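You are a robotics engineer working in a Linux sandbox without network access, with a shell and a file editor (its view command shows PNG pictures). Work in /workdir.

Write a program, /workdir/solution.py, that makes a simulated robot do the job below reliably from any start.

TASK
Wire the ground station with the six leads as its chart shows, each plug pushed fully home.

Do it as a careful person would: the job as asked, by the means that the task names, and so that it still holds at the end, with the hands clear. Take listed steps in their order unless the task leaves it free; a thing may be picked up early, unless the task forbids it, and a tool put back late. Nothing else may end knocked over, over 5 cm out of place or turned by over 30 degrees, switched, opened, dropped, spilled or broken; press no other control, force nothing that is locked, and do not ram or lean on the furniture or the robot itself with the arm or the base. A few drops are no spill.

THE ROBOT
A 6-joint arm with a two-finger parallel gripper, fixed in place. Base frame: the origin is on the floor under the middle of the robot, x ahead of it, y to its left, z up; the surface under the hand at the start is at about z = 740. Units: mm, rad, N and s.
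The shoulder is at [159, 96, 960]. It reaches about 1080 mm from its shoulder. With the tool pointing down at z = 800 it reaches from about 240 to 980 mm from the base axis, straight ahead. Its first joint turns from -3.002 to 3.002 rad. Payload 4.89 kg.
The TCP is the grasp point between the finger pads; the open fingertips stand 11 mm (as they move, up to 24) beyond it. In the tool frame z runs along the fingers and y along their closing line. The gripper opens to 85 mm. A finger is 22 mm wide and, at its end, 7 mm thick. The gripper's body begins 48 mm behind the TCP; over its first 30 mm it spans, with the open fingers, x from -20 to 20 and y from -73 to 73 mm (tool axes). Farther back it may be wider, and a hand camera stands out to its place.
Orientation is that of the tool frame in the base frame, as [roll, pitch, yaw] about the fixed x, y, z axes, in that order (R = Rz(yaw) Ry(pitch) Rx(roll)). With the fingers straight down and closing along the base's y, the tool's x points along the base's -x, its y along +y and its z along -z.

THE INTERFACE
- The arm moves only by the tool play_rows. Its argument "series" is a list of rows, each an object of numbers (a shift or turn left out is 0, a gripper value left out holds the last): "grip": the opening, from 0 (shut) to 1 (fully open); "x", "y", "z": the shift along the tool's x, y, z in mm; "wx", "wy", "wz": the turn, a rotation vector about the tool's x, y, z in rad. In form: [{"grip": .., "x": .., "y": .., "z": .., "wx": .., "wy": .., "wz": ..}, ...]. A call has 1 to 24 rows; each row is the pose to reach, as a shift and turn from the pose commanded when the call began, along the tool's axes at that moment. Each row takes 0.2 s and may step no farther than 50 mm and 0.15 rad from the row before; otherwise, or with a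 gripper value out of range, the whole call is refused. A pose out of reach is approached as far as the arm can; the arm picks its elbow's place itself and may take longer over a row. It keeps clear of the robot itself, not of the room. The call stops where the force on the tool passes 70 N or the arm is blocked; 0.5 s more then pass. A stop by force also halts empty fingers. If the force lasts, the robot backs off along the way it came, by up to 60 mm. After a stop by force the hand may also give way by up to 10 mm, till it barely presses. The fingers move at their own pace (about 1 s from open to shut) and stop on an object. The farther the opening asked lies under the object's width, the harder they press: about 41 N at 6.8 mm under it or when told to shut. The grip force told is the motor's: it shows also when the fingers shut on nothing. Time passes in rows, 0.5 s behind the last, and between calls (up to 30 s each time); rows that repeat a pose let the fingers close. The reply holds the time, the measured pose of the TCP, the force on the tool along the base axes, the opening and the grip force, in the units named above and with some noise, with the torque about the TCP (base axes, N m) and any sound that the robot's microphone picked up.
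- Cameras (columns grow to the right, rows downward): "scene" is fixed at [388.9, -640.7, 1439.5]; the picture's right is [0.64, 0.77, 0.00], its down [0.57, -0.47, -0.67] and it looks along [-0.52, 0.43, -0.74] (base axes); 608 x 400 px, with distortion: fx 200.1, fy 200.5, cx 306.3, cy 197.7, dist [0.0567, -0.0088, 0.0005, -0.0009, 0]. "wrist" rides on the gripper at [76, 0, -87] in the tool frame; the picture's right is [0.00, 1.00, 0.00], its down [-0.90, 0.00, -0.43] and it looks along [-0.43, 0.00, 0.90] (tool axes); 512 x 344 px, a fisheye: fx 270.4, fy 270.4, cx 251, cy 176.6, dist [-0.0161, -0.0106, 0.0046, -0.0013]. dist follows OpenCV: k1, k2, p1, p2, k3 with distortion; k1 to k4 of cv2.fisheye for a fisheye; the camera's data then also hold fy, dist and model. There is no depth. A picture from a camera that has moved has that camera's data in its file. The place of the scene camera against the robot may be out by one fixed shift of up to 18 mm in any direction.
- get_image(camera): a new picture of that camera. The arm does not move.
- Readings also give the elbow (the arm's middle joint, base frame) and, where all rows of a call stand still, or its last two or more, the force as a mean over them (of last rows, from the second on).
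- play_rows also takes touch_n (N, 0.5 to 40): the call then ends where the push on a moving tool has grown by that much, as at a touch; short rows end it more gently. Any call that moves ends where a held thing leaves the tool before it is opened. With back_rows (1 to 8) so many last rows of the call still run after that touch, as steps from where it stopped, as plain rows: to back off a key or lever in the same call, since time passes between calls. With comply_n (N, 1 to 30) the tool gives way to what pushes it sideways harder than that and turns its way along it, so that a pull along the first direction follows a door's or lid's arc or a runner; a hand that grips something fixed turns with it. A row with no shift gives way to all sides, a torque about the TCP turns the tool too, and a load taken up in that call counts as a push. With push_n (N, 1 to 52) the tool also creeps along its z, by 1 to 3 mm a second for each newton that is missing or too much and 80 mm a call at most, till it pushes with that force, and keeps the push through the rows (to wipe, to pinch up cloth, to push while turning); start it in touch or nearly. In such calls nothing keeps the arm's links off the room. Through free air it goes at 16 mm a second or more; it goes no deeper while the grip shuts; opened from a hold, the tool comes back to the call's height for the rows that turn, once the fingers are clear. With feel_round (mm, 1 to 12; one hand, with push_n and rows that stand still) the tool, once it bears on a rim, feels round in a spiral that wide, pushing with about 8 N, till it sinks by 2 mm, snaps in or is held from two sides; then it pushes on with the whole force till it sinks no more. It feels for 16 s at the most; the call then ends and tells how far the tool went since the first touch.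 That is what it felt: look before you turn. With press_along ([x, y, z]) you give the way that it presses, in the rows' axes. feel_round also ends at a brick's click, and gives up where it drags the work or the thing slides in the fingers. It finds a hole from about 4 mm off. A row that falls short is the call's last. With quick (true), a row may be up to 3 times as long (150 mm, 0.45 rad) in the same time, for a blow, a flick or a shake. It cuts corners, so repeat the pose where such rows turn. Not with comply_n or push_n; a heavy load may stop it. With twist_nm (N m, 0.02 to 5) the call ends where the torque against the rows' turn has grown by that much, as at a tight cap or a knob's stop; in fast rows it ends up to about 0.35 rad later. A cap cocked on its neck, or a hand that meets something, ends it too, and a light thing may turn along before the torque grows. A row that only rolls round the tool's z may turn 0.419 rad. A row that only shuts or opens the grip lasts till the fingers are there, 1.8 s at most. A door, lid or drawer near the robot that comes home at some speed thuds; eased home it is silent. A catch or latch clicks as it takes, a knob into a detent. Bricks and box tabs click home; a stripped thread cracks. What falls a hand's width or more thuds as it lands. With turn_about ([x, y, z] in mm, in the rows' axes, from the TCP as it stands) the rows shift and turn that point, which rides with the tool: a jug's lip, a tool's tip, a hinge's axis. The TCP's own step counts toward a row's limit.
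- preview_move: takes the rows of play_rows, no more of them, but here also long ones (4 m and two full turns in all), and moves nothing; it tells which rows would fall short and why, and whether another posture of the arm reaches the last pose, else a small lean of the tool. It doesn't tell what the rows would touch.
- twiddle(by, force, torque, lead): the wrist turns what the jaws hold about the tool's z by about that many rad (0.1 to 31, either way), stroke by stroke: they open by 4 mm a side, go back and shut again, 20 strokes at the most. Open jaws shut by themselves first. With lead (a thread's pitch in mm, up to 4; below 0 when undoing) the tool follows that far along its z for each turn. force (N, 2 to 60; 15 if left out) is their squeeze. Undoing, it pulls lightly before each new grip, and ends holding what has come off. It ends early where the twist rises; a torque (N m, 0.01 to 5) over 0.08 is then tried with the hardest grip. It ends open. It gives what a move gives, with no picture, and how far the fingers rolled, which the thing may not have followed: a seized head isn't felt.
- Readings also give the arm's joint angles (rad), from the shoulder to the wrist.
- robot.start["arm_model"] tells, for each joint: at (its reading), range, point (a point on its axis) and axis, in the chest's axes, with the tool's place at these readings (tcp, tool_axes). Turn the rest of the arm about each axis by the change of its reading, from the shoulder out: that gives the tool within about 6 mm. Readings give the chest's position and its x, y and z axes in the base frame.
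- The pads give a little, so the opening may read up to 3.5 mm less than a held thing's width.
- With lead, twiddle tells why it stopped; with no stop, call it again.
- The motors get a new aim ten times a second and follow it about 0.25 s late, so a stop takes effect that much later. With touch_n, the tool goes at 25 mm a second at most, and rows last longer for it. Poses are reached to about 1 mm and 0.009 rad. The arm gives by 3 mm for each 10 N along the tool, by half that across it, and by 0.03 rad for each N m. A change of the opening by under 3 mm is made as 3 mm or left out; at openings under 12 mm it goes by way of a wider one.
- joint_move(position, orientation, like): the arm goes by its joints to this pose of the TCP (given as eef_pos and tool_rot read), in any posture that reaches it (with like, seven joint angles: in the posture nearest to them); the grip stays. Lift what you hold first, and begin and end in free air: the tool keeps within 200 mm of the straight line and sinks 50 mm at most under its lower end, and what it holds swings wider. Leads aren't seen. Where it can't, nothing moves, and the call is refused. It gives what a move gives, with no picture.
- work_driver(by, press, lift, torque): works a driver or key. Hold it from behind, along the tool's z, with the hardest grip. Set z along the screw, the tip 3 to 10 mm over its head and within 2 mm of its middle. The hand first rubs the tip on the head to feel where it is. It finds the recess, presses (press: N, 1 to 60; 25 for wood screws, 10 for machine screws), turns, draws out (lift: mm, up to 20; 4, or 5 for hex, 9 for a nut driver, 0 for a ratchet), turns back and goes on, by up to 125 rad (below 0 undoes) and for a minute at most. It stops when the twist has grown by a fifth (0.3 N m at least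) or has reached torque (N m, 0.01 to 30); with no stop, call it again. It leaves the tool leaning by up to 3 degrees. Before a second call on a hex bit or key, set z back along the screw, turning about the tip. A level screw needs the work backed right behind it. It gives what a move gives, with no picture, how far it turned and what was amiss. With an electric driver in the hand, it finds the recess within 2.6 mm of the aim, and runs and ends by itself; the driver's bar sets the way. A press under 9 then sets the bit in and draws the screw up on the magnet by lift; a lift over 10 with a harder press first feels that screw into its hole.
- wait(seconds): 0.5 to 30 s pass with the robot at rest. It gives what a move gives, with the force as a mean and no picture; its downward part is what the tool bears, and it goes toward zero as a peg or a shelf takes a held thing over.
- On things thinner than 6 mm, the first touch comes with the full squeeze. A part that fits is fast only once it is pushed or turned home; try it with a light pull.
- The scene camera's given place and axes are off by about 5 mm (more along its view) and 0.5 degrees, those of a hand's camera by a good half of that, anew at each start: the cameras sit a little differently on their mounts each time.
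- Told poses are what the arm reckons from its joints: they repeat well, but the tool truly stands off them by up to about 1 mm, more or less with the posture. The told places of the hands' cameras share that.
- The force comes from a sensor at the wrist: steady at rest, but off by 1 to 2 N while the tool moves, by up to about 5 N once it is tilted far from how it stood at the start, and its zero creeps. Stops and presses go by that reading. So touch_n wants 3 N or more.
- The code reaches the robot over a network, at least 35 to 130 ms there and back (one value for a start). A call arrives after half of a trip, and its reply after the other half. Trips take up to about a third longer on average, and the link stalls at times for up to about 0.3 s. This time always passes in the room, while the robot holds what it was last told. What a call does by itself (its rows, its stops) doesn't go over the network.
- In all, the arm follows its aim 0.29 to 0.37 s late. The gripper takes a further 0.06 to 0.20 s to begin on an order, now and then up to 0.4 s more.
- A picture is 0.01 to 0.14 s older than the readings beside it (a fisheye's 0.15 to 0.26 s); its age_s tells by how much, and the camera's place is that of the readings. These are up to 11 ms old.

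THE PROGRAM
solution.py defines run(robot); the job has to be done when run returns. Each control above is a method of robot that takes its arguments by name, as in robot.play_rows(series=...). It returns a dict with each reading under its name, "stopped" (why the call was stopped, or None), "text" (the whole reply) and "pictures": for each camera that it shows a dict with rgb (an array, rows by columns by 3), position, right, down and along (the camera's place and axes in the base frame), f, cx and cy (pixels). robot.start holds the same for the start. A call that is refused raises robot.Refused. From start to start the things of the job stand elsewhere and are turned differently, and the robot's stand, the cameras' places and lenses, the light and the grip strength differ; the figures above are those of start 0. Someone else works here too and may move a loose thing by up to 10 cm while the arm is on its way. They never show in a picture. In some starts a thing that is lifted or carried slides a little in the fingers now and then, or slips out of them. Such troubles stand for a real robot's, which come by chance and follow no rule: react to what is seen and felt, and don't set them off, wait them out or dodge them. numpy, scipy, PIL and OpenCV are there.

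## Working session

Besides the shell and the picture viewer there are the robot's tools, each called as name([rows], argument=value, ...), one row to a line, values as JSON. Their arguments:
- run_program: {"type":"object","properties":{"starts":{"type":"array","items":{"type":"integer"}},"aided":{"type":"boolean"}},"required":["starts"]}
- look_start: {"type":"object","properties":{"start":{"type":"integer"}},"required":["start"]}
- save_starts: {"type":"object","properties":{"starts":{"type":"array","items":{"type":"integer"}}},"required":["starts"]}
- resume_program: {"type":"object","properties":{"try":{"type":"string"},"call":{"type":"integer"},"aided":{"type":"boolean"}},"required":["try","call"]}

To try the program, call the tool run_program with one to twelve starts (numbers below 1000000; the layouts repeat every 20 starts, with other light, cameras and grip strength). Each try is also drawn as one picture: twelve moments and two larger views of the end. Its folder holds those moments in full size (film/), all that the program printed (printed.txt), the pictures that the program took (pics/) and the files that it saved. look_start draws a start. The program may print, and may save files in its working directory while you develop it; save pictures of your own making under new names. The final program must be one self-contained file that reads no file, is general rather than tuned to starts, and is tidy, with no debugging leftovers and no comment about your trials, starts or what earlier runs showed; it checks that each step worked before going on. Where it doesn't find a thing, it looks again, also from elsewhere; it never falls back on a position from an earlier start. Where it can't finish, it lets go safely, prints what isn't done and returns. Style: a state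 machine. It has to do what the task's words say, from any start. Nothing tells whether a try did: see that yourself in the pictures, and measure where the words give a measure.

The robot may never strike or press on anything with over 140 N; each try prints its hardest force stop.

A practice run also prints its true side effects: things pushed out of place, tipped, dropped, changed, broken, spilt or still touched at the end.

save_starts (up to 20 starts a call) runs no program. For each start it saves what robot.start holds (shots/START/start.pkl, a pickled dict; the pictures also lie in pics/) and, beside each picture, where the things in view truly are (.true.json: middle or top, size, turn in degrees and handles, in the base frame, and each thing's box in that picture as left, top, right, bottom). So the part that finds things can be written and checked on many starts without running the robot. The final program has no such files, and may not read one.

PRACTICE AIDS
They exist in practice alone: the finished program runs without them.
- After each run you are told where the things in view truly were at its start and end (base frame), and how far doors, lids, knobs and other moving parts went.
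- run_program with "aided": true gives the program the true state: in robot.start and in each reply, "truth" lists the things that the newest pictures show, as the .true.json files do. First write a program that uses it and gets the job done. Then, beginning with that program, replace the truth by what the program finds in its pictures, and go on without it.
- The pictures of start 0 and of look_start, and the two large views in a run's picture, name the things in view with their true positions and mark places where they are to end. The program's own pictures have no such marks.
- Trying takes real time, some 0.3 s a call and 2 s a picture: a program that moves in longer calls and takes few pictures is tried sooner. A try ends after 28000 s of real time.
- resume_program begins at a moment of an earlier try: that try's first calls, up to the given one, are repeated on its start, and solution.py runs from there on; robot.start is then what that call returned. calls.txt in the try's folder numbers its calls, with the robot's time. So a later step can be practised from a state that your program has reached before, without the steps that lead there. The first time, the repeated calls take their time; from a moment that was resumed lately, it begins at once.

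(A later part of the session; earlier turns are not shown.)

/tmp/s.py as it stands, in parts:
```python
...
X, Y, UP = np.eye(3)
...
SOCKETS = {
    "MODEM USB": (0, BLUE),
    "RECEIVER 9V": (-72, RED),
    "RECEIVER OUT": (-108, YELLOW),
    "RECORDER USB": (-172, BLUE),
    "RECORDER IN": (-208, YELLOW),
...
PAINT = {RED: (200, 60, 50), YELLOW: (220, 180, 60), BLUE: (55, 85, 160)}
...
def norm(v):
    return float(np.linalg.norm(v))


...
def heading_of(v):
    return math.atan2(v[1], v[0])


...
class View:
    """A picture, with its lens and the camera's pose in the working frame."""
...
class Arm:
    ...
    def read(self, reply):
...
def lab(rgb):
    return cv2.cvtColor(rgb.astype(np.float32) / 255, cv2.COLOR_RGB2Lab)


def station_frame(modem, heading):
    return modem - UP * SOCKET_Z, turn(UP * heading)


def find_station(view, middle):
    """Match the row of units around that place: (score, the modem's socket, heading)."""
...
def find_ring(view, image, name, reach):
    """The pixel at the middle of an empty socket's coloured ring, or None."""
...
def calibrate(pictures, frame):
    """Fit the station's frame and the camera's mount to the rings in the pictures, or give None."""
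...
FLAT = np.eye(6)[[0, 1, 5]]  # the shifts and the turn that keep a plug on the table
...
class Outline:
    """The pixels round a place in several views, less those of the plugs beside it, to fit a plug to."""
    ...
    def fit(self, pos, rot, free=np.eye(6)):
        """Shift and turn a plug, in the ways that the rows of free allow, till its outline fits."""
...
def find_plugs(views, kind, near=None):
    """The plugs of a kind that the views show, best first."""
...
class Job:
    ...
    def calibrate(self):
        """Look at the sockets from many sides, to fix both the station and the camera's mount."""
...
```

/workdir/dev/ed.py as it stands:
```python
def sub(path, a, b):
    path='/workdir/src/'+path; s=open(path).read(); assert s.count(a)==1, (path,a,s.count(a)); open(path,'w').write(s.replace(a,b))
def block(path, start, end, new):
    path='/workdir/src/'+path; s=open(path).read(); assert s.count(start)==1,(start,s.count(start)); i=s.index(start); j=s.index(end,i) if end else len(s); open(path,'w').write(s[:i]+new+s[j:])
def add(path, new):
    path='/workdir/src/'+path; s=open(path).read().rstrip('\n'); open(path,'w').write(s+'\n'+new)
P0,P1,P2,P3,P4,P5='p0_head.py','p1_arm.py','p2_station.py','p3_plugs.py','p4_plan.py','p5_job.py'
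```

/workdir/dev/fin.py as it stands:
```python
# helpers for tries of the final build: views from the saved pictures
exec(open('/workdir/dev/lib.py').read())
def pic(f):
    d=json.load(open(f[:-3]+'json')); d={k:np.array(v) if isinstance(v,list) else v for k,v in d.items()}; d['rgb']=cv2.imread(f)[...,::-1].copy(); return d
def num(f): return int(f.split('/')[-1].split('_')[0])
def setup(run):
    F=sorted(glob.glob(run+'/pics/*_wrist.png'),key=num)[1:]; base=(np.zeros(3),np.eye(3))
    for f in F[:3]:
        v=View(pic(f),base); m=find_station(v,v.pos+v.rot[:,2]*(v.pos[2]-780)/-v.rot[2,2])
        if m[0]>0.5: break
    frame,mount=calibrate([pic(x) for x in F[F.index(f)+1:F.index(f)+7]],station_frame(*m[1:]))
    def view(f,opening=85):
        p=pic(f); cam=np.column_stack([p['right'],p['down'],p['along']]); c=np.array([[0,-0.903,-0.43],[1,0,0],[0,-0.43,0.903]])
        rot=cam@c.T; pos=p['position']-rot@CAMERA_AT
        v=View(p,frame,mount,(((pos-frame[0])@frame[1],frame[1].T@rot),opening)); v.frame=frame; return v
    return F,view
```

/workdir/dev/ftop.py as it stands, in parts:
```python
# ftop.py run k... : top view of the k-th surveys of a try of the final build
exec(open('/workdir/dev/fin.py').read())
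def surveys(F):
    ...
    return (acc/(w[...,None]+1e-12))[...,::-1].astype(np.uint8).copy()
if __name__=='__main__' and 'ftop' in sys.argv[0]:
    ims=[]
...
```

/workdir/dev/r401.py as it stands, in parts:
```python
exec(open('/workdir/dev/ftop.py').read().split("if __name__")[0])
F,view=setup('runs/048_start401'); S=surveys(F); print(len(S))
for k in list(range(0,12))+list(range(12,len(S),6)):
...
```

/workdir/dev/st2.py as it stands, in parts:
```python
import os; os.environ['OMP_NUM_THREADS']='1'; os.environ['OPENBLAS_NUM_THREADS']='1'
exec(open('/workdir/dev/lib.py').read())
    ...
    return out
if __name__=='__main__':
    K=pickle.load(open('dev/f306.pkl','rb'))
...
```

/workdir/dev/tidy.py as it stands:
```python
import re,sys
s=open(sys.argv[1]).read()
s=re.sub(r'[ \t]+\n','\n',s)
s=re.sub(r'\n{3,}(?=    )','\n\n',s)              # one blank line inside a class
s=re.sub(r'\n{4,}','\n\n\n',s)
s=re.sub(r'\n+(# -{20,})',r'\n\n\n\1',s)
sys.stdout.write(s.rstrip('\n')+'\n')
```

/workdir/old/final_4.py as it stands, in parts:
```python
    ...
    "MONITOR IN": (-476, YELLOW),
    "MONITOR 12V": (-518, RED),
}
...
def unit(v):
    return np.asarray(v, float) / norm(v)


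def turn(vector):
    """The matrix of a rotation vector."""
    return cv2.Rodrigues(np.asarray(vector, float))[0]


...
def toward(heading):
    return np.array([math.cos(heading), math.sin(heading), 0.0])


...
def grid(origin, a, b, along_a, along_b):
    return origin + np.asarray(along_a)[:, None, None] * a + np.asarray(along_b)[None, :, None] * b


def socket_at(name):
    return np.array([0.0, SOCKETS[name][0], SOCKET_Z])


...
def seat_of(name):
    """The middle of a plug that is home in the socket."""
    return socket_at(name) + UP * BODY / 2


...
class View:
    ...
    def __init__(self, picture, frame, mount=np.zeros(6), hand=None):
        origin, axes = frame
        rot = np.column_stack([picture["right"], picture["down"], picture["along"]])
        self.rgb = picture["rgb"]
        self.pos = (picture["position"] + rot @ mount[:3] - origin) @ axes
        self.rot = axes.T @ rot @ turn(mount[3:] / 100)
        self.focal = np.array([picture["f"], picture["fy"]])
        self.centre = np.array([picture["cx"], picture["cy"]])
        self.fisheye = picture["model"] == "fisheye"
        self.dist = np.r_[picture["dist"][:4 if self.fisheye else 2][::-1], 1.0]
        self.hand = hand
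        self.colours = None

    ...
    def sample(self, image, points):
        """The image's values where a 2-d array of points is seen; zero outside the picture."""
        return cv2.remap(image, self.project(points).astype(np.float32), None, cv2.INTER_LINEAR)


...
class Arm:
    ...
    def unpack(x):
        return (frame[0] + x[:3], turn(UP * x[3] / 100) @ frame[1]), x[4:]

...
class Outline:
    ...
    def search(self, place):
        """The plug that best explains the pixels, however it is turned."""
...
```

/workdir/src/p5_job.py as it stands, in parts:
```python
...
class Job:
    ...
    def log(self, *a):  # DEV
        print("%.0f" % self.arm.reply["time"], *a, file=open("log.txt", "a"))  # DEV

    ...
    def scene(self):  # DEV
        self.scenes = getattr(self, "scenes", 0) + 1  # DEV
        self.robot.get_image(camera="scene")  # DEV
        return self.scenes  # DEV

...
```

View /workdir/view/a.png

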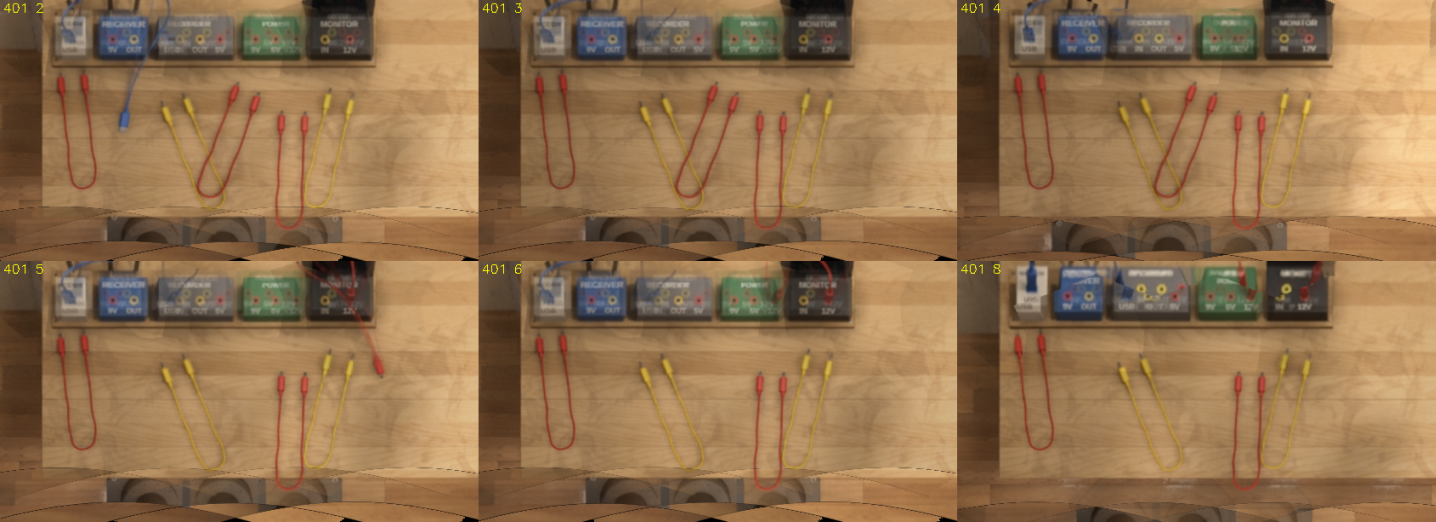

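```bash
cd /workdir && cat > dev/r401b.py <<'EOF'
exec(open('/workdir/dev/ftop.py').read().split("if __name__")[0])
np.set_printoptions(precision=2)
for run,ks in (('runs/048_start654321',(0,2,4)),('runs/043_start301',(0,2,4)),('runs/048_start401',(0,1,3,4,6,7,8,9,10))):
    F,view=setup(run); S=surveys(F); cells={n:c.cell_contents for n,c in zip(view.__code__.co_freevars,view.__closure__)}
    print(run,'origin',cells['frame'][0],'head %.2f'%math.degrees(heading_of(cells['frame'][1][:,0])),'up',cells['frame'][1][:,2]*100,'mount',cells['mount'])
    for k in ks:
        V=[view(f) for f in S[k]]; i=F.index(S[k][-1]); near=[view(f,28) for f in F[i+1:i+3]]
        tip=near[0].hand[0][0]+near[0].hand[0][1][:,2]*100-UP*20
        p=min((p for kind in PAINT for p in find_plugs(V,kind,tip)),key=lambda p:norm(p.pos-tip),default=None)
        if p is None: print('  ',k,None); continue
        o=Outline(near,p.kind,p.pos); now=o.fit(p.pos,p.rot,FLAT); print('  ',k,p,'->',now,'shift %.1f'%norm(now.pos-p.pos))
EOF
python3 dev/r401b.py; sed -n '/^CALIBRATION/,/^$/p' src/p2_station.py; sed -n '/^def find_ring/,$p' src/p2_station.py | grep -v '# DEV$'
```

```text
runs/048_start654321 origin [ 693.5  -343.94  739.4 ] head -45.07 up [  0.   0. 100.] mount [2.21 0.76 4.29 0.04 0.49 0.41]
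   0 d(-123.5 -63.6 4.0 h8 t-0 r0 m0.94) -> d(-122.8 -62.7 4.0 h8 t-0 r0 m0.99) shift 1.1
   2 p(-143.4 -433.3 6.0 h-3 t-0 r0 m0.85) -> p(-141.9 -432.3 6.0 h-3 t-0 r0 m0.91) shift 1.8
   4 p(-105.7 -339.5 6.0 h-19 t-0 r0 m0.87) -> p(-104.1 -338.8 6.0 h-19 t-0 r0 m0.91) shift 1.8
runs/043_start301 origin [ 693.42 -342.12  739.67] head -45.00 up [  0.   0. 100.] mount [-0.05 -1.    3.78 -0.58 -0.26  0.07]
   0 d(-122.3 -63.1 4.0 h8 t-0 r0 m0.94) -> d(-122.6 -62.5 4.0 h8 t-0 r0 m0.99) shift 0.7
   2 p(-142.2 -433.5 6.0 h-3 t-0 r0 m0.88) -> p(-141.8 -432.7 6.0 h-3 t-0 r0 m0.93) shift 0.9
   4 p(-104.6 -339.3 6.0 h-19 t-0 r0 m0.88) -> p(-104.0 -339.0 6.0 h-19 t-0 r0 m0.95) shift 0.7
runs/048_start401 origin [ 690.58 -346.21  738.93] head -44.99 up [  0.   0. 100.] mount [ 0.76  2.35  4.43 -0.22  0.84 -0.14]
   0 d(-123.5 -62.8 4.0 h8 t-0 r0 m0.92) -> d(-122.8 -55.6 4.0 h8 t-0 r0 m0.99) shift 7.2
   1 d(-117.6 -106.5 4.0 h8 t-0 r0 m0.92) -> d(-116.8 -99.2 4.0 h8 t-0 r0 m0.99) shift 7.4
   3 p(-143.0 -432.6 6.0 h-3 t-0 r0 m0.88) -> p(-141.3 -425.3 6.0 h-3 t-0 r0 m0.90) shift 7.5
   4 p(-105.7 -338.8 6.0 h-19 t-0 r0 m0.89) -> p(-103.3 -331.9 6.0 h-19 t-0 r0 m0.92) shift 7.3
   6 p(-141.0 -388.6 6.0 h-3 t-0 r0 m0.88) -> p(-139.4 -381.3 6.0 h-3 t-0 r0 m0.91) shift 7.5
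   7 None
   8 p(-143.4 -432.6 6.0 h-3 t-0 r0 m0.87) -> p(-141.9 -425.2 6.0 h-3 t-0 r0 m0.90) shift 7.6
   9 p(-71.2 24.9 6.0 h6 t-0 r0 m0.89) -> p(-70.3 32.3 6.0 h6 t-0 r0 m0.98) shift 7.4
   10 p(-143.1 -432.7 6.0 h-3 t-0 r0 m0.86) -> p(-141.3 -425.2 6.0 h-3 t-0 r0 m0.90) shift 7.7
CALIBRATION = [  # where along the row to look, the tool's tilts to try, its roll, the camera's distance
    (-150, (-0.2, 0, 0.2), 0, 235), (-370, (-0.2, 0, 0.2), 0, 235),
    (-400, (0.55, 0.4), 0, 240), (-120, (0.55, 0.4), 0, 240),
    (-200, (0.4,), 1.4, 240), (-280, (0.7, 0.55), 2.6, 230),
]

def find_ring(view, image, name, reach):
    """The pixel at the middle of an empty socket's coloured ring, or None."""
    cell, kind, place = 0.25, SOCKETS[name][1], socket_at(name)
    inside = np.all(np.abs(view.project(place) - view.centre) < view.centre - 20)
    if not inside or unit(view.pos - place)[2] < 0.45:
        return None
    x, y = np.abs(np.mgrid[-12:12.1:cell, -12:12.1:cell])
    if kind == BLUE:
        ring = (x < 6.3) & (y < 10) & ~((x < 3.3) & (y < 7))
    else:
        ring = (np.hypot(x, y) < 7.5) & (np.hypot(x, y) > 3.9)
    channel = image @ np.float32({RED: (0, 1, 0), YELLOW: (0.5, 0, 1), BLUE: (0, 0, -1)}[kind])
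    span = np.arange(-12 - reach, 12.1 + reach, cell)
    scores = cv2.matchTemplate(view.sample(channel, grid(place, X, Y, span, span)),
                               cv2.GaussianBlur(ring.astype(np.float32), (0, 0), 0.8 / cell),
                               cv2.TM_CCOEFF_NORMED)
    _, score, _, (j, i) = cv2.minMaxLoc(scores)
    if score < 0.72 or min(i, j) == 0 or max(i, j) == len(scores) - 1:
        return None
    di, dj = ((a - c) / (a - 2 * b + c) / 2 for a, b, c in (scores[i - 1:i + 2, j], scores[i, j - 1:j + 2]))
    return view.project(place + np.array([(i + di) * cell - reach, (j + dj) * cell - reach, 0]))


def calibrate(pictures, frame):
    """Fit the station's frame and the camera's mount to the rings in the pictures, or give None."""
    def unpack(x):
        return (frame[0] + x[:3], turn(UP * x[3] / 100) @ frame[1]), x[4:]

    def errors(x, rings):
        views = [View(picture, *unpack(x)) for picture in pictures]
        return np.concatenate([views[k].project(place) - pixel for k, place, pixel in rings]
                              + [x[4:7] / 10, x[7:] / 2])

    x = np.zeros(10)
    for reach in (10, 3):
        rings = []
        for k, picture in enumerate(pictures):
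            view, image = View(picture, *unpack(x)), lab(picture["rgb"])
            found = [(k, socket_at(name), find_ring(view, image, name, reach)) for name in SOCKETS]
            rings += [ring for ring in found if ring[2] is not None]
        if len(rings) < 15:
            return None
        fit = least_squares(errors, x, args=(rings,), loss="soft_l1", f_scale=0.5)
        x = fit.x
    return unpack(x) if np.median(np.abs(fit.fun)) < 0.5 else None
```

```bash
cd /workdir && cat > dev/cal.py <<'EOF'
import os; os.environ['OMP_NUM_THREADS']='1'; os.environ['OPENBLAS_NUM_THREADS']='1'
exec(open('/workdir/dev/fin.py').read())
cv2.setNumThreads(1); np.set_printoptions(precision=2)
def inputs(run):
    F=sorted(glob.glob(run+'/pics/*_wrist.png'),key=num)[1:]; base=(np.zeros(3),np.eye(3))
    for f in F[:3]:
        v=View(pic(f),base); m=find_station(v,v.pos+v.rot[:,2]*(v.pos[2]-780)/-v.rot[2,2])
        if m[0]>0.5: break
    return [pic(x) for x in F[F.index(f)+1:F.index(f)+7]],station_frame(*m[1:])
def counts(P,frame,mount,reach):
    out=[]
    for p in P:
        v=View(p,frame,mount); im=lab(p['rgb']); out.append(sum(find_ring(v,im,n,reach) is not None for n in SOCKETS))
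    return out
def one(run):
    P,f0=inputs(run); r=calibrate(P,f0)
    return '%s first %s final %s origin %s moved %s mount %s'%(run[5:],counts(P,f0,np.zeros(6),10),counts(P,*r,3),r[0][0].round(1),((r[0][0]-f0[0])@f0[1]).round(1),r[1].round(1))
if __name__=='__main__' and 'cal.py' in sys.argv[0]:
    import multiprocessing as mp
    with mp.Pool(2) as pool:
        for l in pool.imap(one,sys.argv[1:]): print(l)
EOF
python3 dev/cal.py runs/048_* runs/047_* | cut -c1-190
```

```text
048_start271826 first [10, 10, 9, 8, 4, 9] final [10, 10, 9, 8, 4, 11] origin [ 798.9 -308.6  739.7] moved [ 3.9  4.8 -0.3] mount [ 2.7  1.3  0.  -0.3  0.1  0.4]
048_start31415 first [10, 10, 9, 7, 4, 10] final [10, 10, 9, 8, 4, 12] origin [ 657.8 -379.6  739.6] moved [ 3.1  2.1 -0.4] mount [ 0.8  2.9 -7.2  0.2 -0.1  0.1]
048_start400 first [10, 10, 9, 8, 4, 11] final [10, 10, 9, 8, 4, 12] origin [ 656.9 -309.   739.9] moved [ 1.8  2.6 -0.1] mount [ 1.1  0.4 -5.2 -0.1 -0.1  0.1]
048_start401 first [10, 10, 9, 8, 0, 0] final [10, 10, 9, 8, 0, 0] origin [ 690.6 -346.2  738.9] moved [ 6.   4.3 -1.1] mount [ 0.8  2.4  4.4 -0.2  0.8 -0.1]
048_start402 first [10, 10, 9, 8, 4, 12] final [10, 10, 9, 8, 4, 12] origin [ 870.8 -307.3  740.3] moved [ 3.2 -1.1  0.3] mount [-3.9  0.1 -3.6 -0.2  0.2 -0.4]
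048_start403 first [10, 10, 9, 8, 4, 12] final [10, 10, 9, 8, 4, 12] origin [ 729.3 -308.2  739.9] moved [ 1.8  3.1 -0.1] mount [ 2.5  1.2 -0.4 -0.5 -0.1 -0.4]
048_start404 first [10, 10, 9, 8, 4, 6] final [10, 10, 9, 8, 4, 11] origin [ 658.9 -308.5  740.4] moved [1.1 5.2 0.4] mount [ 3.9  0.1  5.8 -0.3 -0.1  0.4]
048_start405 first [10, 10, 9, 8, 4, 10] final [10, 10, 9, 8, 4, 11] origin [ 798.8 -309.4  738.8] moved [ 3.2  4.7 -1.2] mount [ 0.9 -0.3 -1.3 -0.7  0.4 -0.2]
048_start407 first [10, 10, 9, 8, 4, 11] final [10, 10, 9, 8, 4, 12] origin [ 692.  -416.8  740.6] moved [ 2.2 -0.7  0.6] mount [-0.2  1.7 -3.7  0.1 -0.4  0. ]
048_start408 first [10, 10, 9, 8, 4, 12] final [10, 10, 9, 8, 4, 12] origin [ 656.5 -378.5  739.7] moved [-0.  -0.4 -0.3] mount [ 0.   0.3 -1.   0.3 -0.3 -0. ]
048_start409 first [10, 10, 9, 8, 4, 11] final [10, 10, 9, 8, 4, 12] origin [ 765.1 -202.2  739.2] moved [ 1.   3.9 -0.8] mount [ 1.3 -1.4 -3.3 -0.7  0.  -0.2]
048_start654321 first [10, 10, 9, 8, 4, 8] final [10, 10, 9, 8, 4, 11] origin [ 693.5 -343.9  739.4] moved [ 4.4  5.1 -0.6] mount [2.2 0.8 4.3 0.  0.5 0.4]
047_start406 first [10, 10, 9, 8, 4, 12] final [10, 10, 9, 8, 4, 11] origin [ 798.9 -306.   739.3] moved [ 0.6  3.1 -0.7] mount [ 3.2 -1.4  1.3 -0.9 -0.3 -0.9]
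047_start410 first [10, 10, 9, 8, 4, 11] final [10, 10, 9, 8, 4, 11] origin [ 763.6 -275.1  739.6] moved [ 2.   0.6 -0.4] mount [ 2.  -0.3 -0.7 -0.1 -0.5 -0. ]
047_start411 first [10, 10, 9, 8, 4, 12] final [10, 10, 9, 8, 4, 12] origin [ 763.9 -272.2  739.4] moved [ 1.7  1.5 -0.6] mount [ 1.7 -1.7  3.4 -0.2 -0.4  0.1]
047_start412 first [10, 10, 9, 8, 4, 12] final [10, 10, 9, 8, 4, 12] origin [ 694.  -271.6  739.7] moved [-0.3 -2.4 -0.3] mount [ 1.  -1.2 -2.6 -0.4 -0.5 -0.2]
047_start413 first [10, 10, 9, 8, 4, 12] final [10, 10, 9, 8, 4, 12] origin [ 833.3 -343.   740.1] moved [3.3 0.5 0.1] mount [ 0.9 -1.5  0.8 -0.5 -0.2  0.3]
047_start414 first [10, 10, 9, 8, 4, 10] final [10, 10, 9, 8, 4, 11] origin [ 623.5 -273.5  739.6] moved [ 2.2  4.1 -0.4] mount [ 2.2  1.7 -0.7 -0.6  0.3 -0.5]
047_start415 first [10, 10, 9, 8, 4, 12] final [10, 10, 9, 8, 4, 12] origin [ 657.9 -378.2  738.8] moved [ 4.2  3.6 -1.2] mount [ 0.5 -0.2  2.3 -0.   0.3  0.5]
047_start416 first [10, 10, 9, 8, 4, 7] final [10, 10, 9, 8, 4, 11] origin [ 764.7 -272.6  740.1] moved [7.  5.2 0.1] mount [ 2.6 -0.4 -0.9 -0.6  0.4  0.8]
047_start417 first [10, 10, 9, 8, 4, 0] final [10, 10, 9, 8, 4, 11] origin [ 763.8 -413.1  740.1] moved [11.6  1.9  0.1] mount [ 2.3  5.6 -0.3 -0.4 -0.2 -0.1]
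047_start418 first [10, 10, 9, 8, 4, 11] final [10, 10, 8, 8, 4, 12] origin [ 694.1 -273.9  740.7] moved [ 4.1 -0.7  0.7] mount [-0.1 -0.9  1.  -1.  -0.1 -0.1]
047_start419 first [10, 10, 9, 8, 4, 12] final [10, 10, 9, 8, 4, 11] origin [ 798.3 -307.4  739.8] moved [-2.9  2.5 -0.2] mount [ 1.7 -1.9  0.2  0.2  0.   0. ]
047_start426 first [10, 10, 9, 8, 4, 12] final [10, 10, 9, 8, 4, 12] origin [ 799.3 -308.1  740.5] moved [ 0.1 -3.   0.5] mount [-2.9 -2.  -1.1  0.  -0.1  0.3]
```

```bash
cd /workdir && python3 - <<'EOF'
exec(open('/workdir/dev/ed.py').read())
sub(P2,"    for reach in (10, 3):\n","    for reach in (14, 14, 3):\n")
sub(P2,"    return unpack(x) if np.median(np.abs(fit.fun)) < 0.5 else None\n",'''    # Only a picture with the wrist rolled tells a shift of the camera from a shift of the station.
    rolled = sum(np.dot(pictures[k]["right"], pictures[0]["right"]) < 0.5 for k, _, _ in rings)
    return unpack(x) if rolled >= 3 and np.median(np.abs(fit.fun)) < 0.5 else None
''')
EOF
cat > dev/cal2.py <<'EOF'
exec(open('/workdir/dev/cal.py').read())
new=calibrate
s=open('/workdir/old/final_4.py').read(); exec(s[s.index('def calibrate(pictures'):s.index('# -----',s.index('def calibrate(pictures'))]); old=calibrate
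def two(run):
    P,f0=inputs(run); t=time.process_time(); ref=new(P,f0); t=time.process_time()-t; rng=np.random.default_rng(int(run.split('start')[1]))
    if ref is None: return run+' NONE'
    def d(r): return None if r is None else round(norm(r[0][0]-ref[0][0]),1)
    out=[]
    for i in range(2):
        e=toward(rng.uniform(0,7))*7; f=(f0[0]+e,turn(UP*rng.normal()*0.006)@f0[1]); out.append((d(old(P,f)),d(new(P,f))))
    return '%s old %s  shaken(old,new) %s  t %.1f'%(run[5:],d(old(P,f0)),out,t)+(' origin %s'%ref[0][0] if '401' in run else '')
import multiprocessing as mp
with mp.Pool(2) as pool:
    for l in pool.imap(two,sys.argv[1:]): print(l,flush=True)
EOF
timeout 500 python3 dev/cal2.py runs/048_* runs/047_* runs/043_* runs/040_* runs/039_* > /tmp/cal2.txt; wc -l /tmp/cal2.txt; grep -v "old 0.0  shaken(old,new) \[(0.0, 0.0), (0.0, 0.0)\]" /tmp/cal2.txt | cut -c1-150; tail -1 /tmp/cal2.txt
python3 - <<'EOF'
exec(open('/workdir/dev/ftop.py').read().split("if __name__")[0])
rows=[]
for run in ('runs/048_start401','runs/048_start654321'):
    F,view=setup(run); V=[(num(f),view(f,12)) for f in F[30:]]; s=seat_of('MONITOR 12V')
    V=[(n,v) for n,v in V if unit(s-v.pos)@v.rot[:,2]>0.75 and norm(v.pos-s)<235 and unit(v.pos-s)[2]<0.6]
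    print([n for n,v in V]); V=[V[i] for i in np.linspace(0,len(V)-1,6).astype(int)]; t=[]
    for n,v in V:
        im=v.sample(v.rgb,grid(np.array([-6,-518,0.]),UP,Y,np.arange(85,30,-0.25),np.arange(24,-24,-0.25)))[...,::-1].copy(); im=(255*(im/255)**0.6).astype(np.uint8)
        for z in (43,69): im[int((85-z)/0.25),:20]=im[int((85-z)/0.25),-20:]=(0,255,0)
        cv2.putText(im,f'{run[-4:]} {n}',(3,14),0,0.5,(0,255,255),1); t.append(im)
    rows.append(np.hstack(t))
cv2.imwrite('view/a.png',np.vstack(rows))
EOF
```

```text
60 /tmp/cal2.txt
048_start271826 old 0.0  shaken(old,new) [(0.0, 0.0), (0.1, 0.0)]  t 0.5
048_start401 old 3.5  shaken(old,new) [(3.5, 0.0), (0.0, 0.0)]  t 0.7 origin [ 693.08 -343.77  738.99]
048_start402 old 0.0  shaken(old,new) [(None, 0.0), (0.0, 0.0)]  t 0.7
047_start414 old 0.0  shaken(old,new) [(2.6, 0.0), (2.6, 0.0)]  t 0.6
047_start418 old 0.0  shaken(old,new) [(None, 0.0), (0.0, 0.0)]  t 0.6
047_start426 old 0.0  shaken(old,new) [(0.0, 0.0), (3.0, 0.0)]  t 0.7
043_start304 old 0.0  shaken(old,new) [(0.0, 0.0), (2.9, 0.0)]  t 0.6
040_start212 old 0.0  shaken(old,new) [(3.7, 17.5), (3.7, 17.5)]  t 0.6
040_start213 old 0.0  shaken(old,new) [(2.9, 0.0), (0.0, 0.0)]  t 0.6
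040_start5019 old 0.0  shaken(old,new) [(0.0, 0.0), (None, 0.0)]  t 0.7
039_start202 old 0.0  shaken(old,new) [(0.1, 0.0), (0.0, 0.0)]  t 0.6
039_start204 old 0.0  shaken(old,new) [(0.1, 0.0), (0.1, 0.0)]  t 0.7
039_start219 old 0.0  shaken(old,new) [(0.0, 0.0), (0.0, 0.0)]  t 0.6
[332, 1732]
[206, 667]
```

View /workdir/view/a.png

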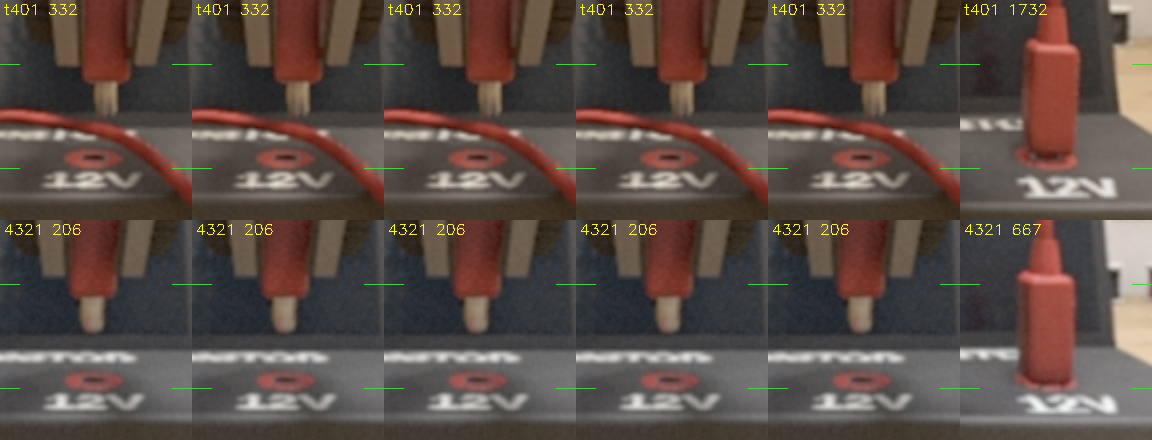

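```bash
cd /workdir && python3 - <<'EOF'
exec(open('/workdir/dev/ed.py').read())
s=open('src/p2_station.py').read(); print(s[s.index('    x = np.zeros(10)'):])
block(P2,"    x = np.zeros(10)\n",None,'''    # Only a picture with the wrist rolled tells a shift of the camera from a shift of the station.
    # Its rings may lie far from where they are first expected, so it joins after a first fit.
    rolled = [np.dot(picture["right"], pictures[0]["right"]) < 0.5 for picture in pictures]
    x = np.zeros(10)
    for reach, with_rolled in ((13, False), (15, True), (7, True), (3, True)):
        rings = []
        for k, picture in enumerate(pictures):
            if with_rolled or not rolled[k]:
                view, image = View(picture, *unpack(x)), lab(picture["rgb"])
                found = [(k, socket_at(name), find_ring(view, image, name, reach)) for name in SOCKETS]
                rings += [ring for ring in found if ring[2] is not None]
        if len(rings) < 15 or with_rolled and sum(rolled[k] for k, _, _ in rings) < 3:
            return None
        fit = least_squares(errors, x, args=(rings,), loss="soft_l1", f_scale=0.5)
        x = fit.x
    return unpack(x) if np.median(np.abs(fit.fun)) < 0.5 else None


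''')
EOF
cat > dev/cal2.py <<'EOF'
exec(open('/workdir/dev/cal.py').read())
new=calibrate
s=open('/workdir/old/final_4.py').read(); exec(s[s.index('def calibrate(pictures'):s.index('# -----',s.index('def calibrate(pictures'))]); old=calibrate
def two(run):
    P,f0=inputs(run); ref=new(P,f0); rng=np.random.default_rng(int(run.split('start')[1]))
    if ref is None: return run+' NONE'
    def d(r): return None if r is None else round(norm(r[0][0]-ref[0][0]),1)
    out=[]
    for i in range(2):
        e=toward(rng.uniform(0,7))*7; f=(f0[0]+e,turn(UP*rng.normal()*0.006)@f0[1]); out.append(d(new(P,f)))
    for sgn in (1,-1):   # the camera sits 7 mm aside
        m=ref[1][0]-7*sgn; Q=[dict(p,position=p['position']+p['right']*m) for p in P]; out.append(d(new(Q,(f0[0]+P[0]['right']*m,f0[1]))))
    return '%s old %s  shaken %s'%(run[5:],d(old(P,f0)),out)
import multiprocessing as mp
with mp.Pool(2) as pool:
    for l in pool.imap(two,sys.argv[1:]): print(l,flush=True)
EOF
timeout 500 python3 dev/cal2.py runs/048_* runs/047_* runs/043_* runs/040_* runs/039_* > /tmp/cal2.txt; wc -l /tmp/cal2.txt; grep -v "old 0.0  shaken \[0.[01], 0.[01], 0.[01], 0.[01]\]" /tmp/cal2.txt | cut -c1-150
python3 - <<'EOF'
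import glob,re,numpy as np
D=[];S=[]
for f in sorted(glob.glob('/workdir/runs/0[23]*/log.txt')):
    if int(f.split('/')[-2][:3])<25: continue
    L=open(f).read().split('\n'); H=[]
    if any('[call' in l and int(l.split('call')[1][:-1])>100 for l in L[:2]): continue
    for i,l in enumerate(L):
        m=re.search(r'eased (-?[\d.]+)',l)
        if not m: continue
        h=float(m[1]); lev=np.median(H) if H else 1.0
        if 'RIM' in L[i+1]: continue
        if 'SHORT' in L[i+1]: S.append(round(h-lev,1)); continue
        D.append((round(h-lev,1),len(H),f[14:28],L[i-1].split('push')[-1][-70:])); H.append(h)
print(len(D),np.percentile([d[0] for d in D],[1,10,50,90,99,100])); print('short',sorted(S))
for d in sorted(D)[-8:]: print(d)
EOF
```

```text
    x = np.zeros(10)
    for reach in (14, 14, 3):
        rings = []
        for k, picture in enumerate(pictures):
            view, image = View(picture, *unpack(x)), lab(picture["rgb"])
            found = [(k, socket_at(name), find_ring(view, image, name, reach)) for name in SOCKETS]
            rings += [ring for ring in found if ring[2] is not None]
        if len(rings) < 15:
            return None
        fit = least_squares(errors, x, args=(rings,), loss="soft_l1", f_scale=0.5)
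        x = fit.x
    # Only a picture with the wrist rolled tells a shift of the camera from a shift of the station.
    rolled = sum(np.dot(pictures[k]["right"], pictures[0]["right"]) < 0.5 for k, _, _ in rings)
    return unpack(x) if rolled >= 3 and np.median(np.abs(fit.fun)) < 0.5 else None



60 /tmp/cal2.txt
048_start401 old 3.5  shaken [0.0, 0.0, 0.0, 0.0]
660 [-1.441 -0.5    0.     0.5    5.141  6.2  ]
short [np.float64(0.6), np.float64(2.2), np.float64(3.0)]
(np.float64(5.1), 8, '025_start50/lo', '7.1/2 7.0/7 6.8/10 6.4/14 6.0/17 5.6/23 5.5/27 [-0.5  0.3] [-1.1 -0.6]')
(np.float64(5.2), 9, '025_start50/lo', '7.7/3 7.6/7 6.6/10 6.4/13 6.1/17 5.8/23 5.8/27 [-0.9 -1.7] [-1.5 -0.5]')
(np.float64(5.2), 11, '025_start41/lo', '0.8/7 7.3/6 7.0/10 6.8/14 6.5/19 6.2/23 6.2/30 [-2.  -0.2] [-1.8  0.9]')
(np.float64(5.7), 11, '025_start42/lo', '9.7/6 6.9/6 7.0/10 6.9/14 6.5/18 6.4/22 6.4/26 [-0.5 -1.2] [-0.6 -0.3]')
(np.float64(5.8), 11, '025_start43/lo', '13.0/8 9.5/7 7.0/7 7.0/11 6.9/15 6.4/20 6.2/26 [-1.3 -1.1] [-1.3  0.9]')
(np.float64(6.1), 12, '025_start43/lo', '10.8/3 9.2/6 6.8/6 6.8/10 6.7/15 6.5/20 6.3/25 [ 0.1 -1.2] [-1.7  1.3]')
(np.float64(6.1), 12, '025_start47/lo', '9.9/6 7.3/6 7.2/10 7.2/17 6.9/20 6.8/24 6.7/30 [-1.   1.8] [-1.3  1. ]')
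(np.float64(6.2), 12, '025_start42/lo', '9.8/6 6.9/6 6.9/11 6.9/14 6.8/20 6.8/24 7.0/30 [ 0.3 -1. ] [-0.   0.3]')
```

```bash
cd /workdir && python3 - <<'EOF'
import glob,re,numpy as np
D=[]
for f in sorted(glob.glob('/workdir/runs/0[234]*/log.txt')):
    if int(f.split('/')[-2][:3])<25: continue
    L=open(f).read().split('\n'); H=[]; sock=''
    if any('[call' in l and int(l.split('call')[1][:-1])>100 for l in L[:2]): continue
    for i,l in enumerate(L):
        if '-> ' in l: sock=' '.join(l.split()[2:4])
        m=re.search(r'eased (-?[\d.]+)',l)
        if not m or not re.search(r'\dS',L[i-1]): continue
        h=float(m[1]); lev=np.median(H) if H else 1.0; ok='SHORT' not in L[i+1]
        D.append((round(float(h-lev),1),h,len(H),ok,f[14:26],sock,L[i-1].split('push')[-1][-75:]))
        if ok: H.append(h)
A=np.array([d[:2] for d in D if d[3]]); print(len(A),'rel',np.percentile(A[:,0],[0,1,10,50,90,99,100]),'abs',np.percentile(A[:,1],[0,1,10,50,90,99,100]))
for d in sorted(D)[-12:]: print(*d)
EOF
grep -n "get_image" runs/048_start401/calls.txt | sed -n 42,62p | awk -F: '{printf "%s | ",$2}' | sed 's/ get_image//g'; echo; ls runs/048_start401/pics | grep wrist.png | sed 's/_wrist.png//' | sort -n | sed -n 43,63p | tr '\n' ' '
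```

```text
630 rel [-1.8   -1.2   -0.5    0.     0.4    0.971  1.6  ] abs [-1.8 -0.4  0.   0.5  1.   1.6  1.7]
0.8 1.6 5 True 031_start91/ RECORDER 5V /3 8.0/6 6.6/10 5.9/14 5.3/17 1.6/14S 1.6/20 1.5/26 [ 1.4 -1.1] [-0.9 -0.2]
0.9 0.7 1 True 025_start40/ RECORDER USB 8.7/3 7.4/7 6.0/10 5.4/13 0.9/9S 0.8/14 0.8/19 0.8/24 [-0.4  0.3] [0.2 0.2]
0.9 0.7 4 True 031_start75/ POWER 5V /10 6.1/13 5.4/18 4.9/22 rock 0.6/12S 0.6/19 0.7/23 [ 4.1 -1.2] [11.5  0.2]
1.0 1.2 1 True 025_start51/ RECORDER USB 9/3 7.7/6 6.2/10 5.4/13 2.2/7S 1.3/10 1.2/17 1.1/21 [-1.3  1. ] [-1.6  0. ]
1.0 1.2 10 True 029_start63/ MONITOR IN 1/5 7.9/3 7.4/6 6.0/10 5.5/15 1.1/10S 1.1/16 1.1/21 [-0.7  1. ] [-0.9 -0.5]
1.0 1.4 1 True 031_start74/ RECORDER USB .2/0 8.7/4 7.9/7 6.6/9 5.5/14 1.4/10S 1.3/17 1.3/23 [ 0.  -0.3] [-0.1  0.1]
1.0 1.5 1 True 029_start59/ RECORDER USB 4/1 8.8/4 7.9/7 6.8/10 5.9/14 1.7/10S 1.5/13 1.4/21 [ 1.3 -0.6] [-2.5  0.2]
1.1 1.0 8 True 031_start75/ POWER 9V 8.4/5 7.2/6 6.1/8 5.0/12 4.3/15 1.5/15S 0.6/19 0.1/23 [ 0.2 -0.9] [2.  1.6]
1.3 1.3 1 True 030_start58/ RECORDER USB .1/2 9.2/6 6.9/8 5.7/10 2.1/8S 1.4/13 1.3/19 1.2/25 [ 1.4 -0.1] [-2.8  2.2]
1.6 1.7 4 True 031_start86/ POWER 5V 7/8 5.3/11 4.3/15 2.4/16 2.3/20 rock 1.7/19S 1.2/24 [-0.7 -0.9] [-1.7  2. ]
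2.2 2.3 4 False 031_start86/ POWER 5V .4/13 2.3/16 2.1/20 rock 2.0/18 2.0/23 rock 1.9/24S [-0.9 -0.9] [-0.7  0.1]
3.0 3.1 4 False 031_start86/ POWER 5V 6.6/9 6.0/12 4.9/16 2.9/15 2.9/21 rock 2.6/19S 2.6/25 [-1. -1.] [-3.1 -0.8]
226 335.8 s | 229 338.3 s | 232 340.8 s | 235 343.3 s | 244 362.9 s | 247 364.6 s | 252 375.7 s | 255 378.2 s | 258 380.7 s | 261 383.4 s | 264 385.9 s | 267 388.4 s | 270 390.9 s | 278 415.3 s | 281 417.1 s | 287 429.4 s | 294 451.9 s | 311 476.4 s | 314 478.9 s | 317 481.4 s | 320 483.9 s | 
259 262 265 268 278 281 287 290 293 296 299 302 306 315 318 324 332 350 353 356 359 
```

```bash
cd /workdir && md5sum solution.py old/final_4.py && grep -n "is_home" -n src/*.py && sed -n '/def is_home/,/^    def /p' src/p5_job.py
```

```text
bd11be0f9e840aed7b6d397b5ea3f8c9  solution.py
bd11be0f9e840aed7b6d397b5ea3f8c9  old/final_4.py
src/p5_job.py:347:    def is_home(self, leap):
src/p5_job.py:410:            if self.is_home(leap):
    def is_home(self, leap):
        """Whether the held plug has snapped in and stands as low as the others did."""
        level = np.median(self.offsets, 0)[2] if self.offsets else 1.0
        return leap is not None and self.height() < level + (2.0 if leap > LEAP else 0.7)

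    def height(self):
```

```bash
cd /workdir && diff -ru old/src_f4 src | head -120; wc -l src/*.py; cat dev/build.sh
```

```text
diff -ru old/src_f4/p2_station.py src/p2_station.py
--- old/src_f4/p2_station.py	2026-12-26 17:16:21.081287050 +0000
+++ src/p2_station.py	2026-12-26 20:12:13.813342467 +0000
@@ -73,14 +73,18 @@
         return np.concatenate([views[k].project(place) - pixel for k, place, pixel in rings]
                               + [x[4:7] / 10, x[7:] / 2])
 
+    # Only a picture with the wrist rolled tells a shift of the camera from a shift of the station.
+    # Its rings may lie far from where they are first expected, so it joins after a first fit.
+    rolled = [np.dot(picture["right"], pictures[0]["right"]) < 0.5 for picture in pictures]
     x = np.zeros(10)
-    for reach in (10, 3):
+    for reach, with_rolled in ((13, False), (15, True), (7, True), (3, True)):
         rings = []
         for k, picture in enumerate(pictures):
-            view, image = View(picture, *unpack(x)), lab(picture["rgb"])
-            found = [(k, socket_at(name), find_ring(view, image, name, reach)) for name in SOCKETS]
-            rings += [ring for ring in found if ring[2] is not None]
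-        if len(rings) < 15:
+            if with_rolled or not rolled[k]:
+                view, image = View(picture, *unpack(x)), lab(picture["rgb"])
+                found = [(k, socket_at(name), find_ring(view, image, name, reach)) for name in SOCKETS]
+                rings += [ring for ring in found if ring[2] is not None]
+        if len(rings) < 15 or with_rolled and sum(rolled[k] for k, _, _ in rings) < 3:
             return None
         fit = least_squares(errors, x, args=(rings,), loss="soft_l1", f_scale=0.5)
         x = fit.x
  155 src/p0_head.py
  236 src/p1_arm.py
   93 src/p2_station.py
  363 src/p3_plugs.py
  325 src/p4_plan.py
  498 src/p5_job.py
 1670 total
#!/bin/bash
# build.sh [final | checkpoint path]
cd /workdir
if [ "$1" = final ]; then cat src/p*.py | grep -v '# DEV$' > /tmp/s.py; python3 dev/tidy.py /tmp/s.py > solution.py
else (cat src/p*.py; echo; echo "RESUME = '${1:+/workdir/$1}'"; echo "DEV_DOUBTS = ${DOUBTS:-4}"; cat dev/devtail.py $EXTRA) > solution.py; fi
python3 -m py_compile solution.py && wc -l solution.py
```

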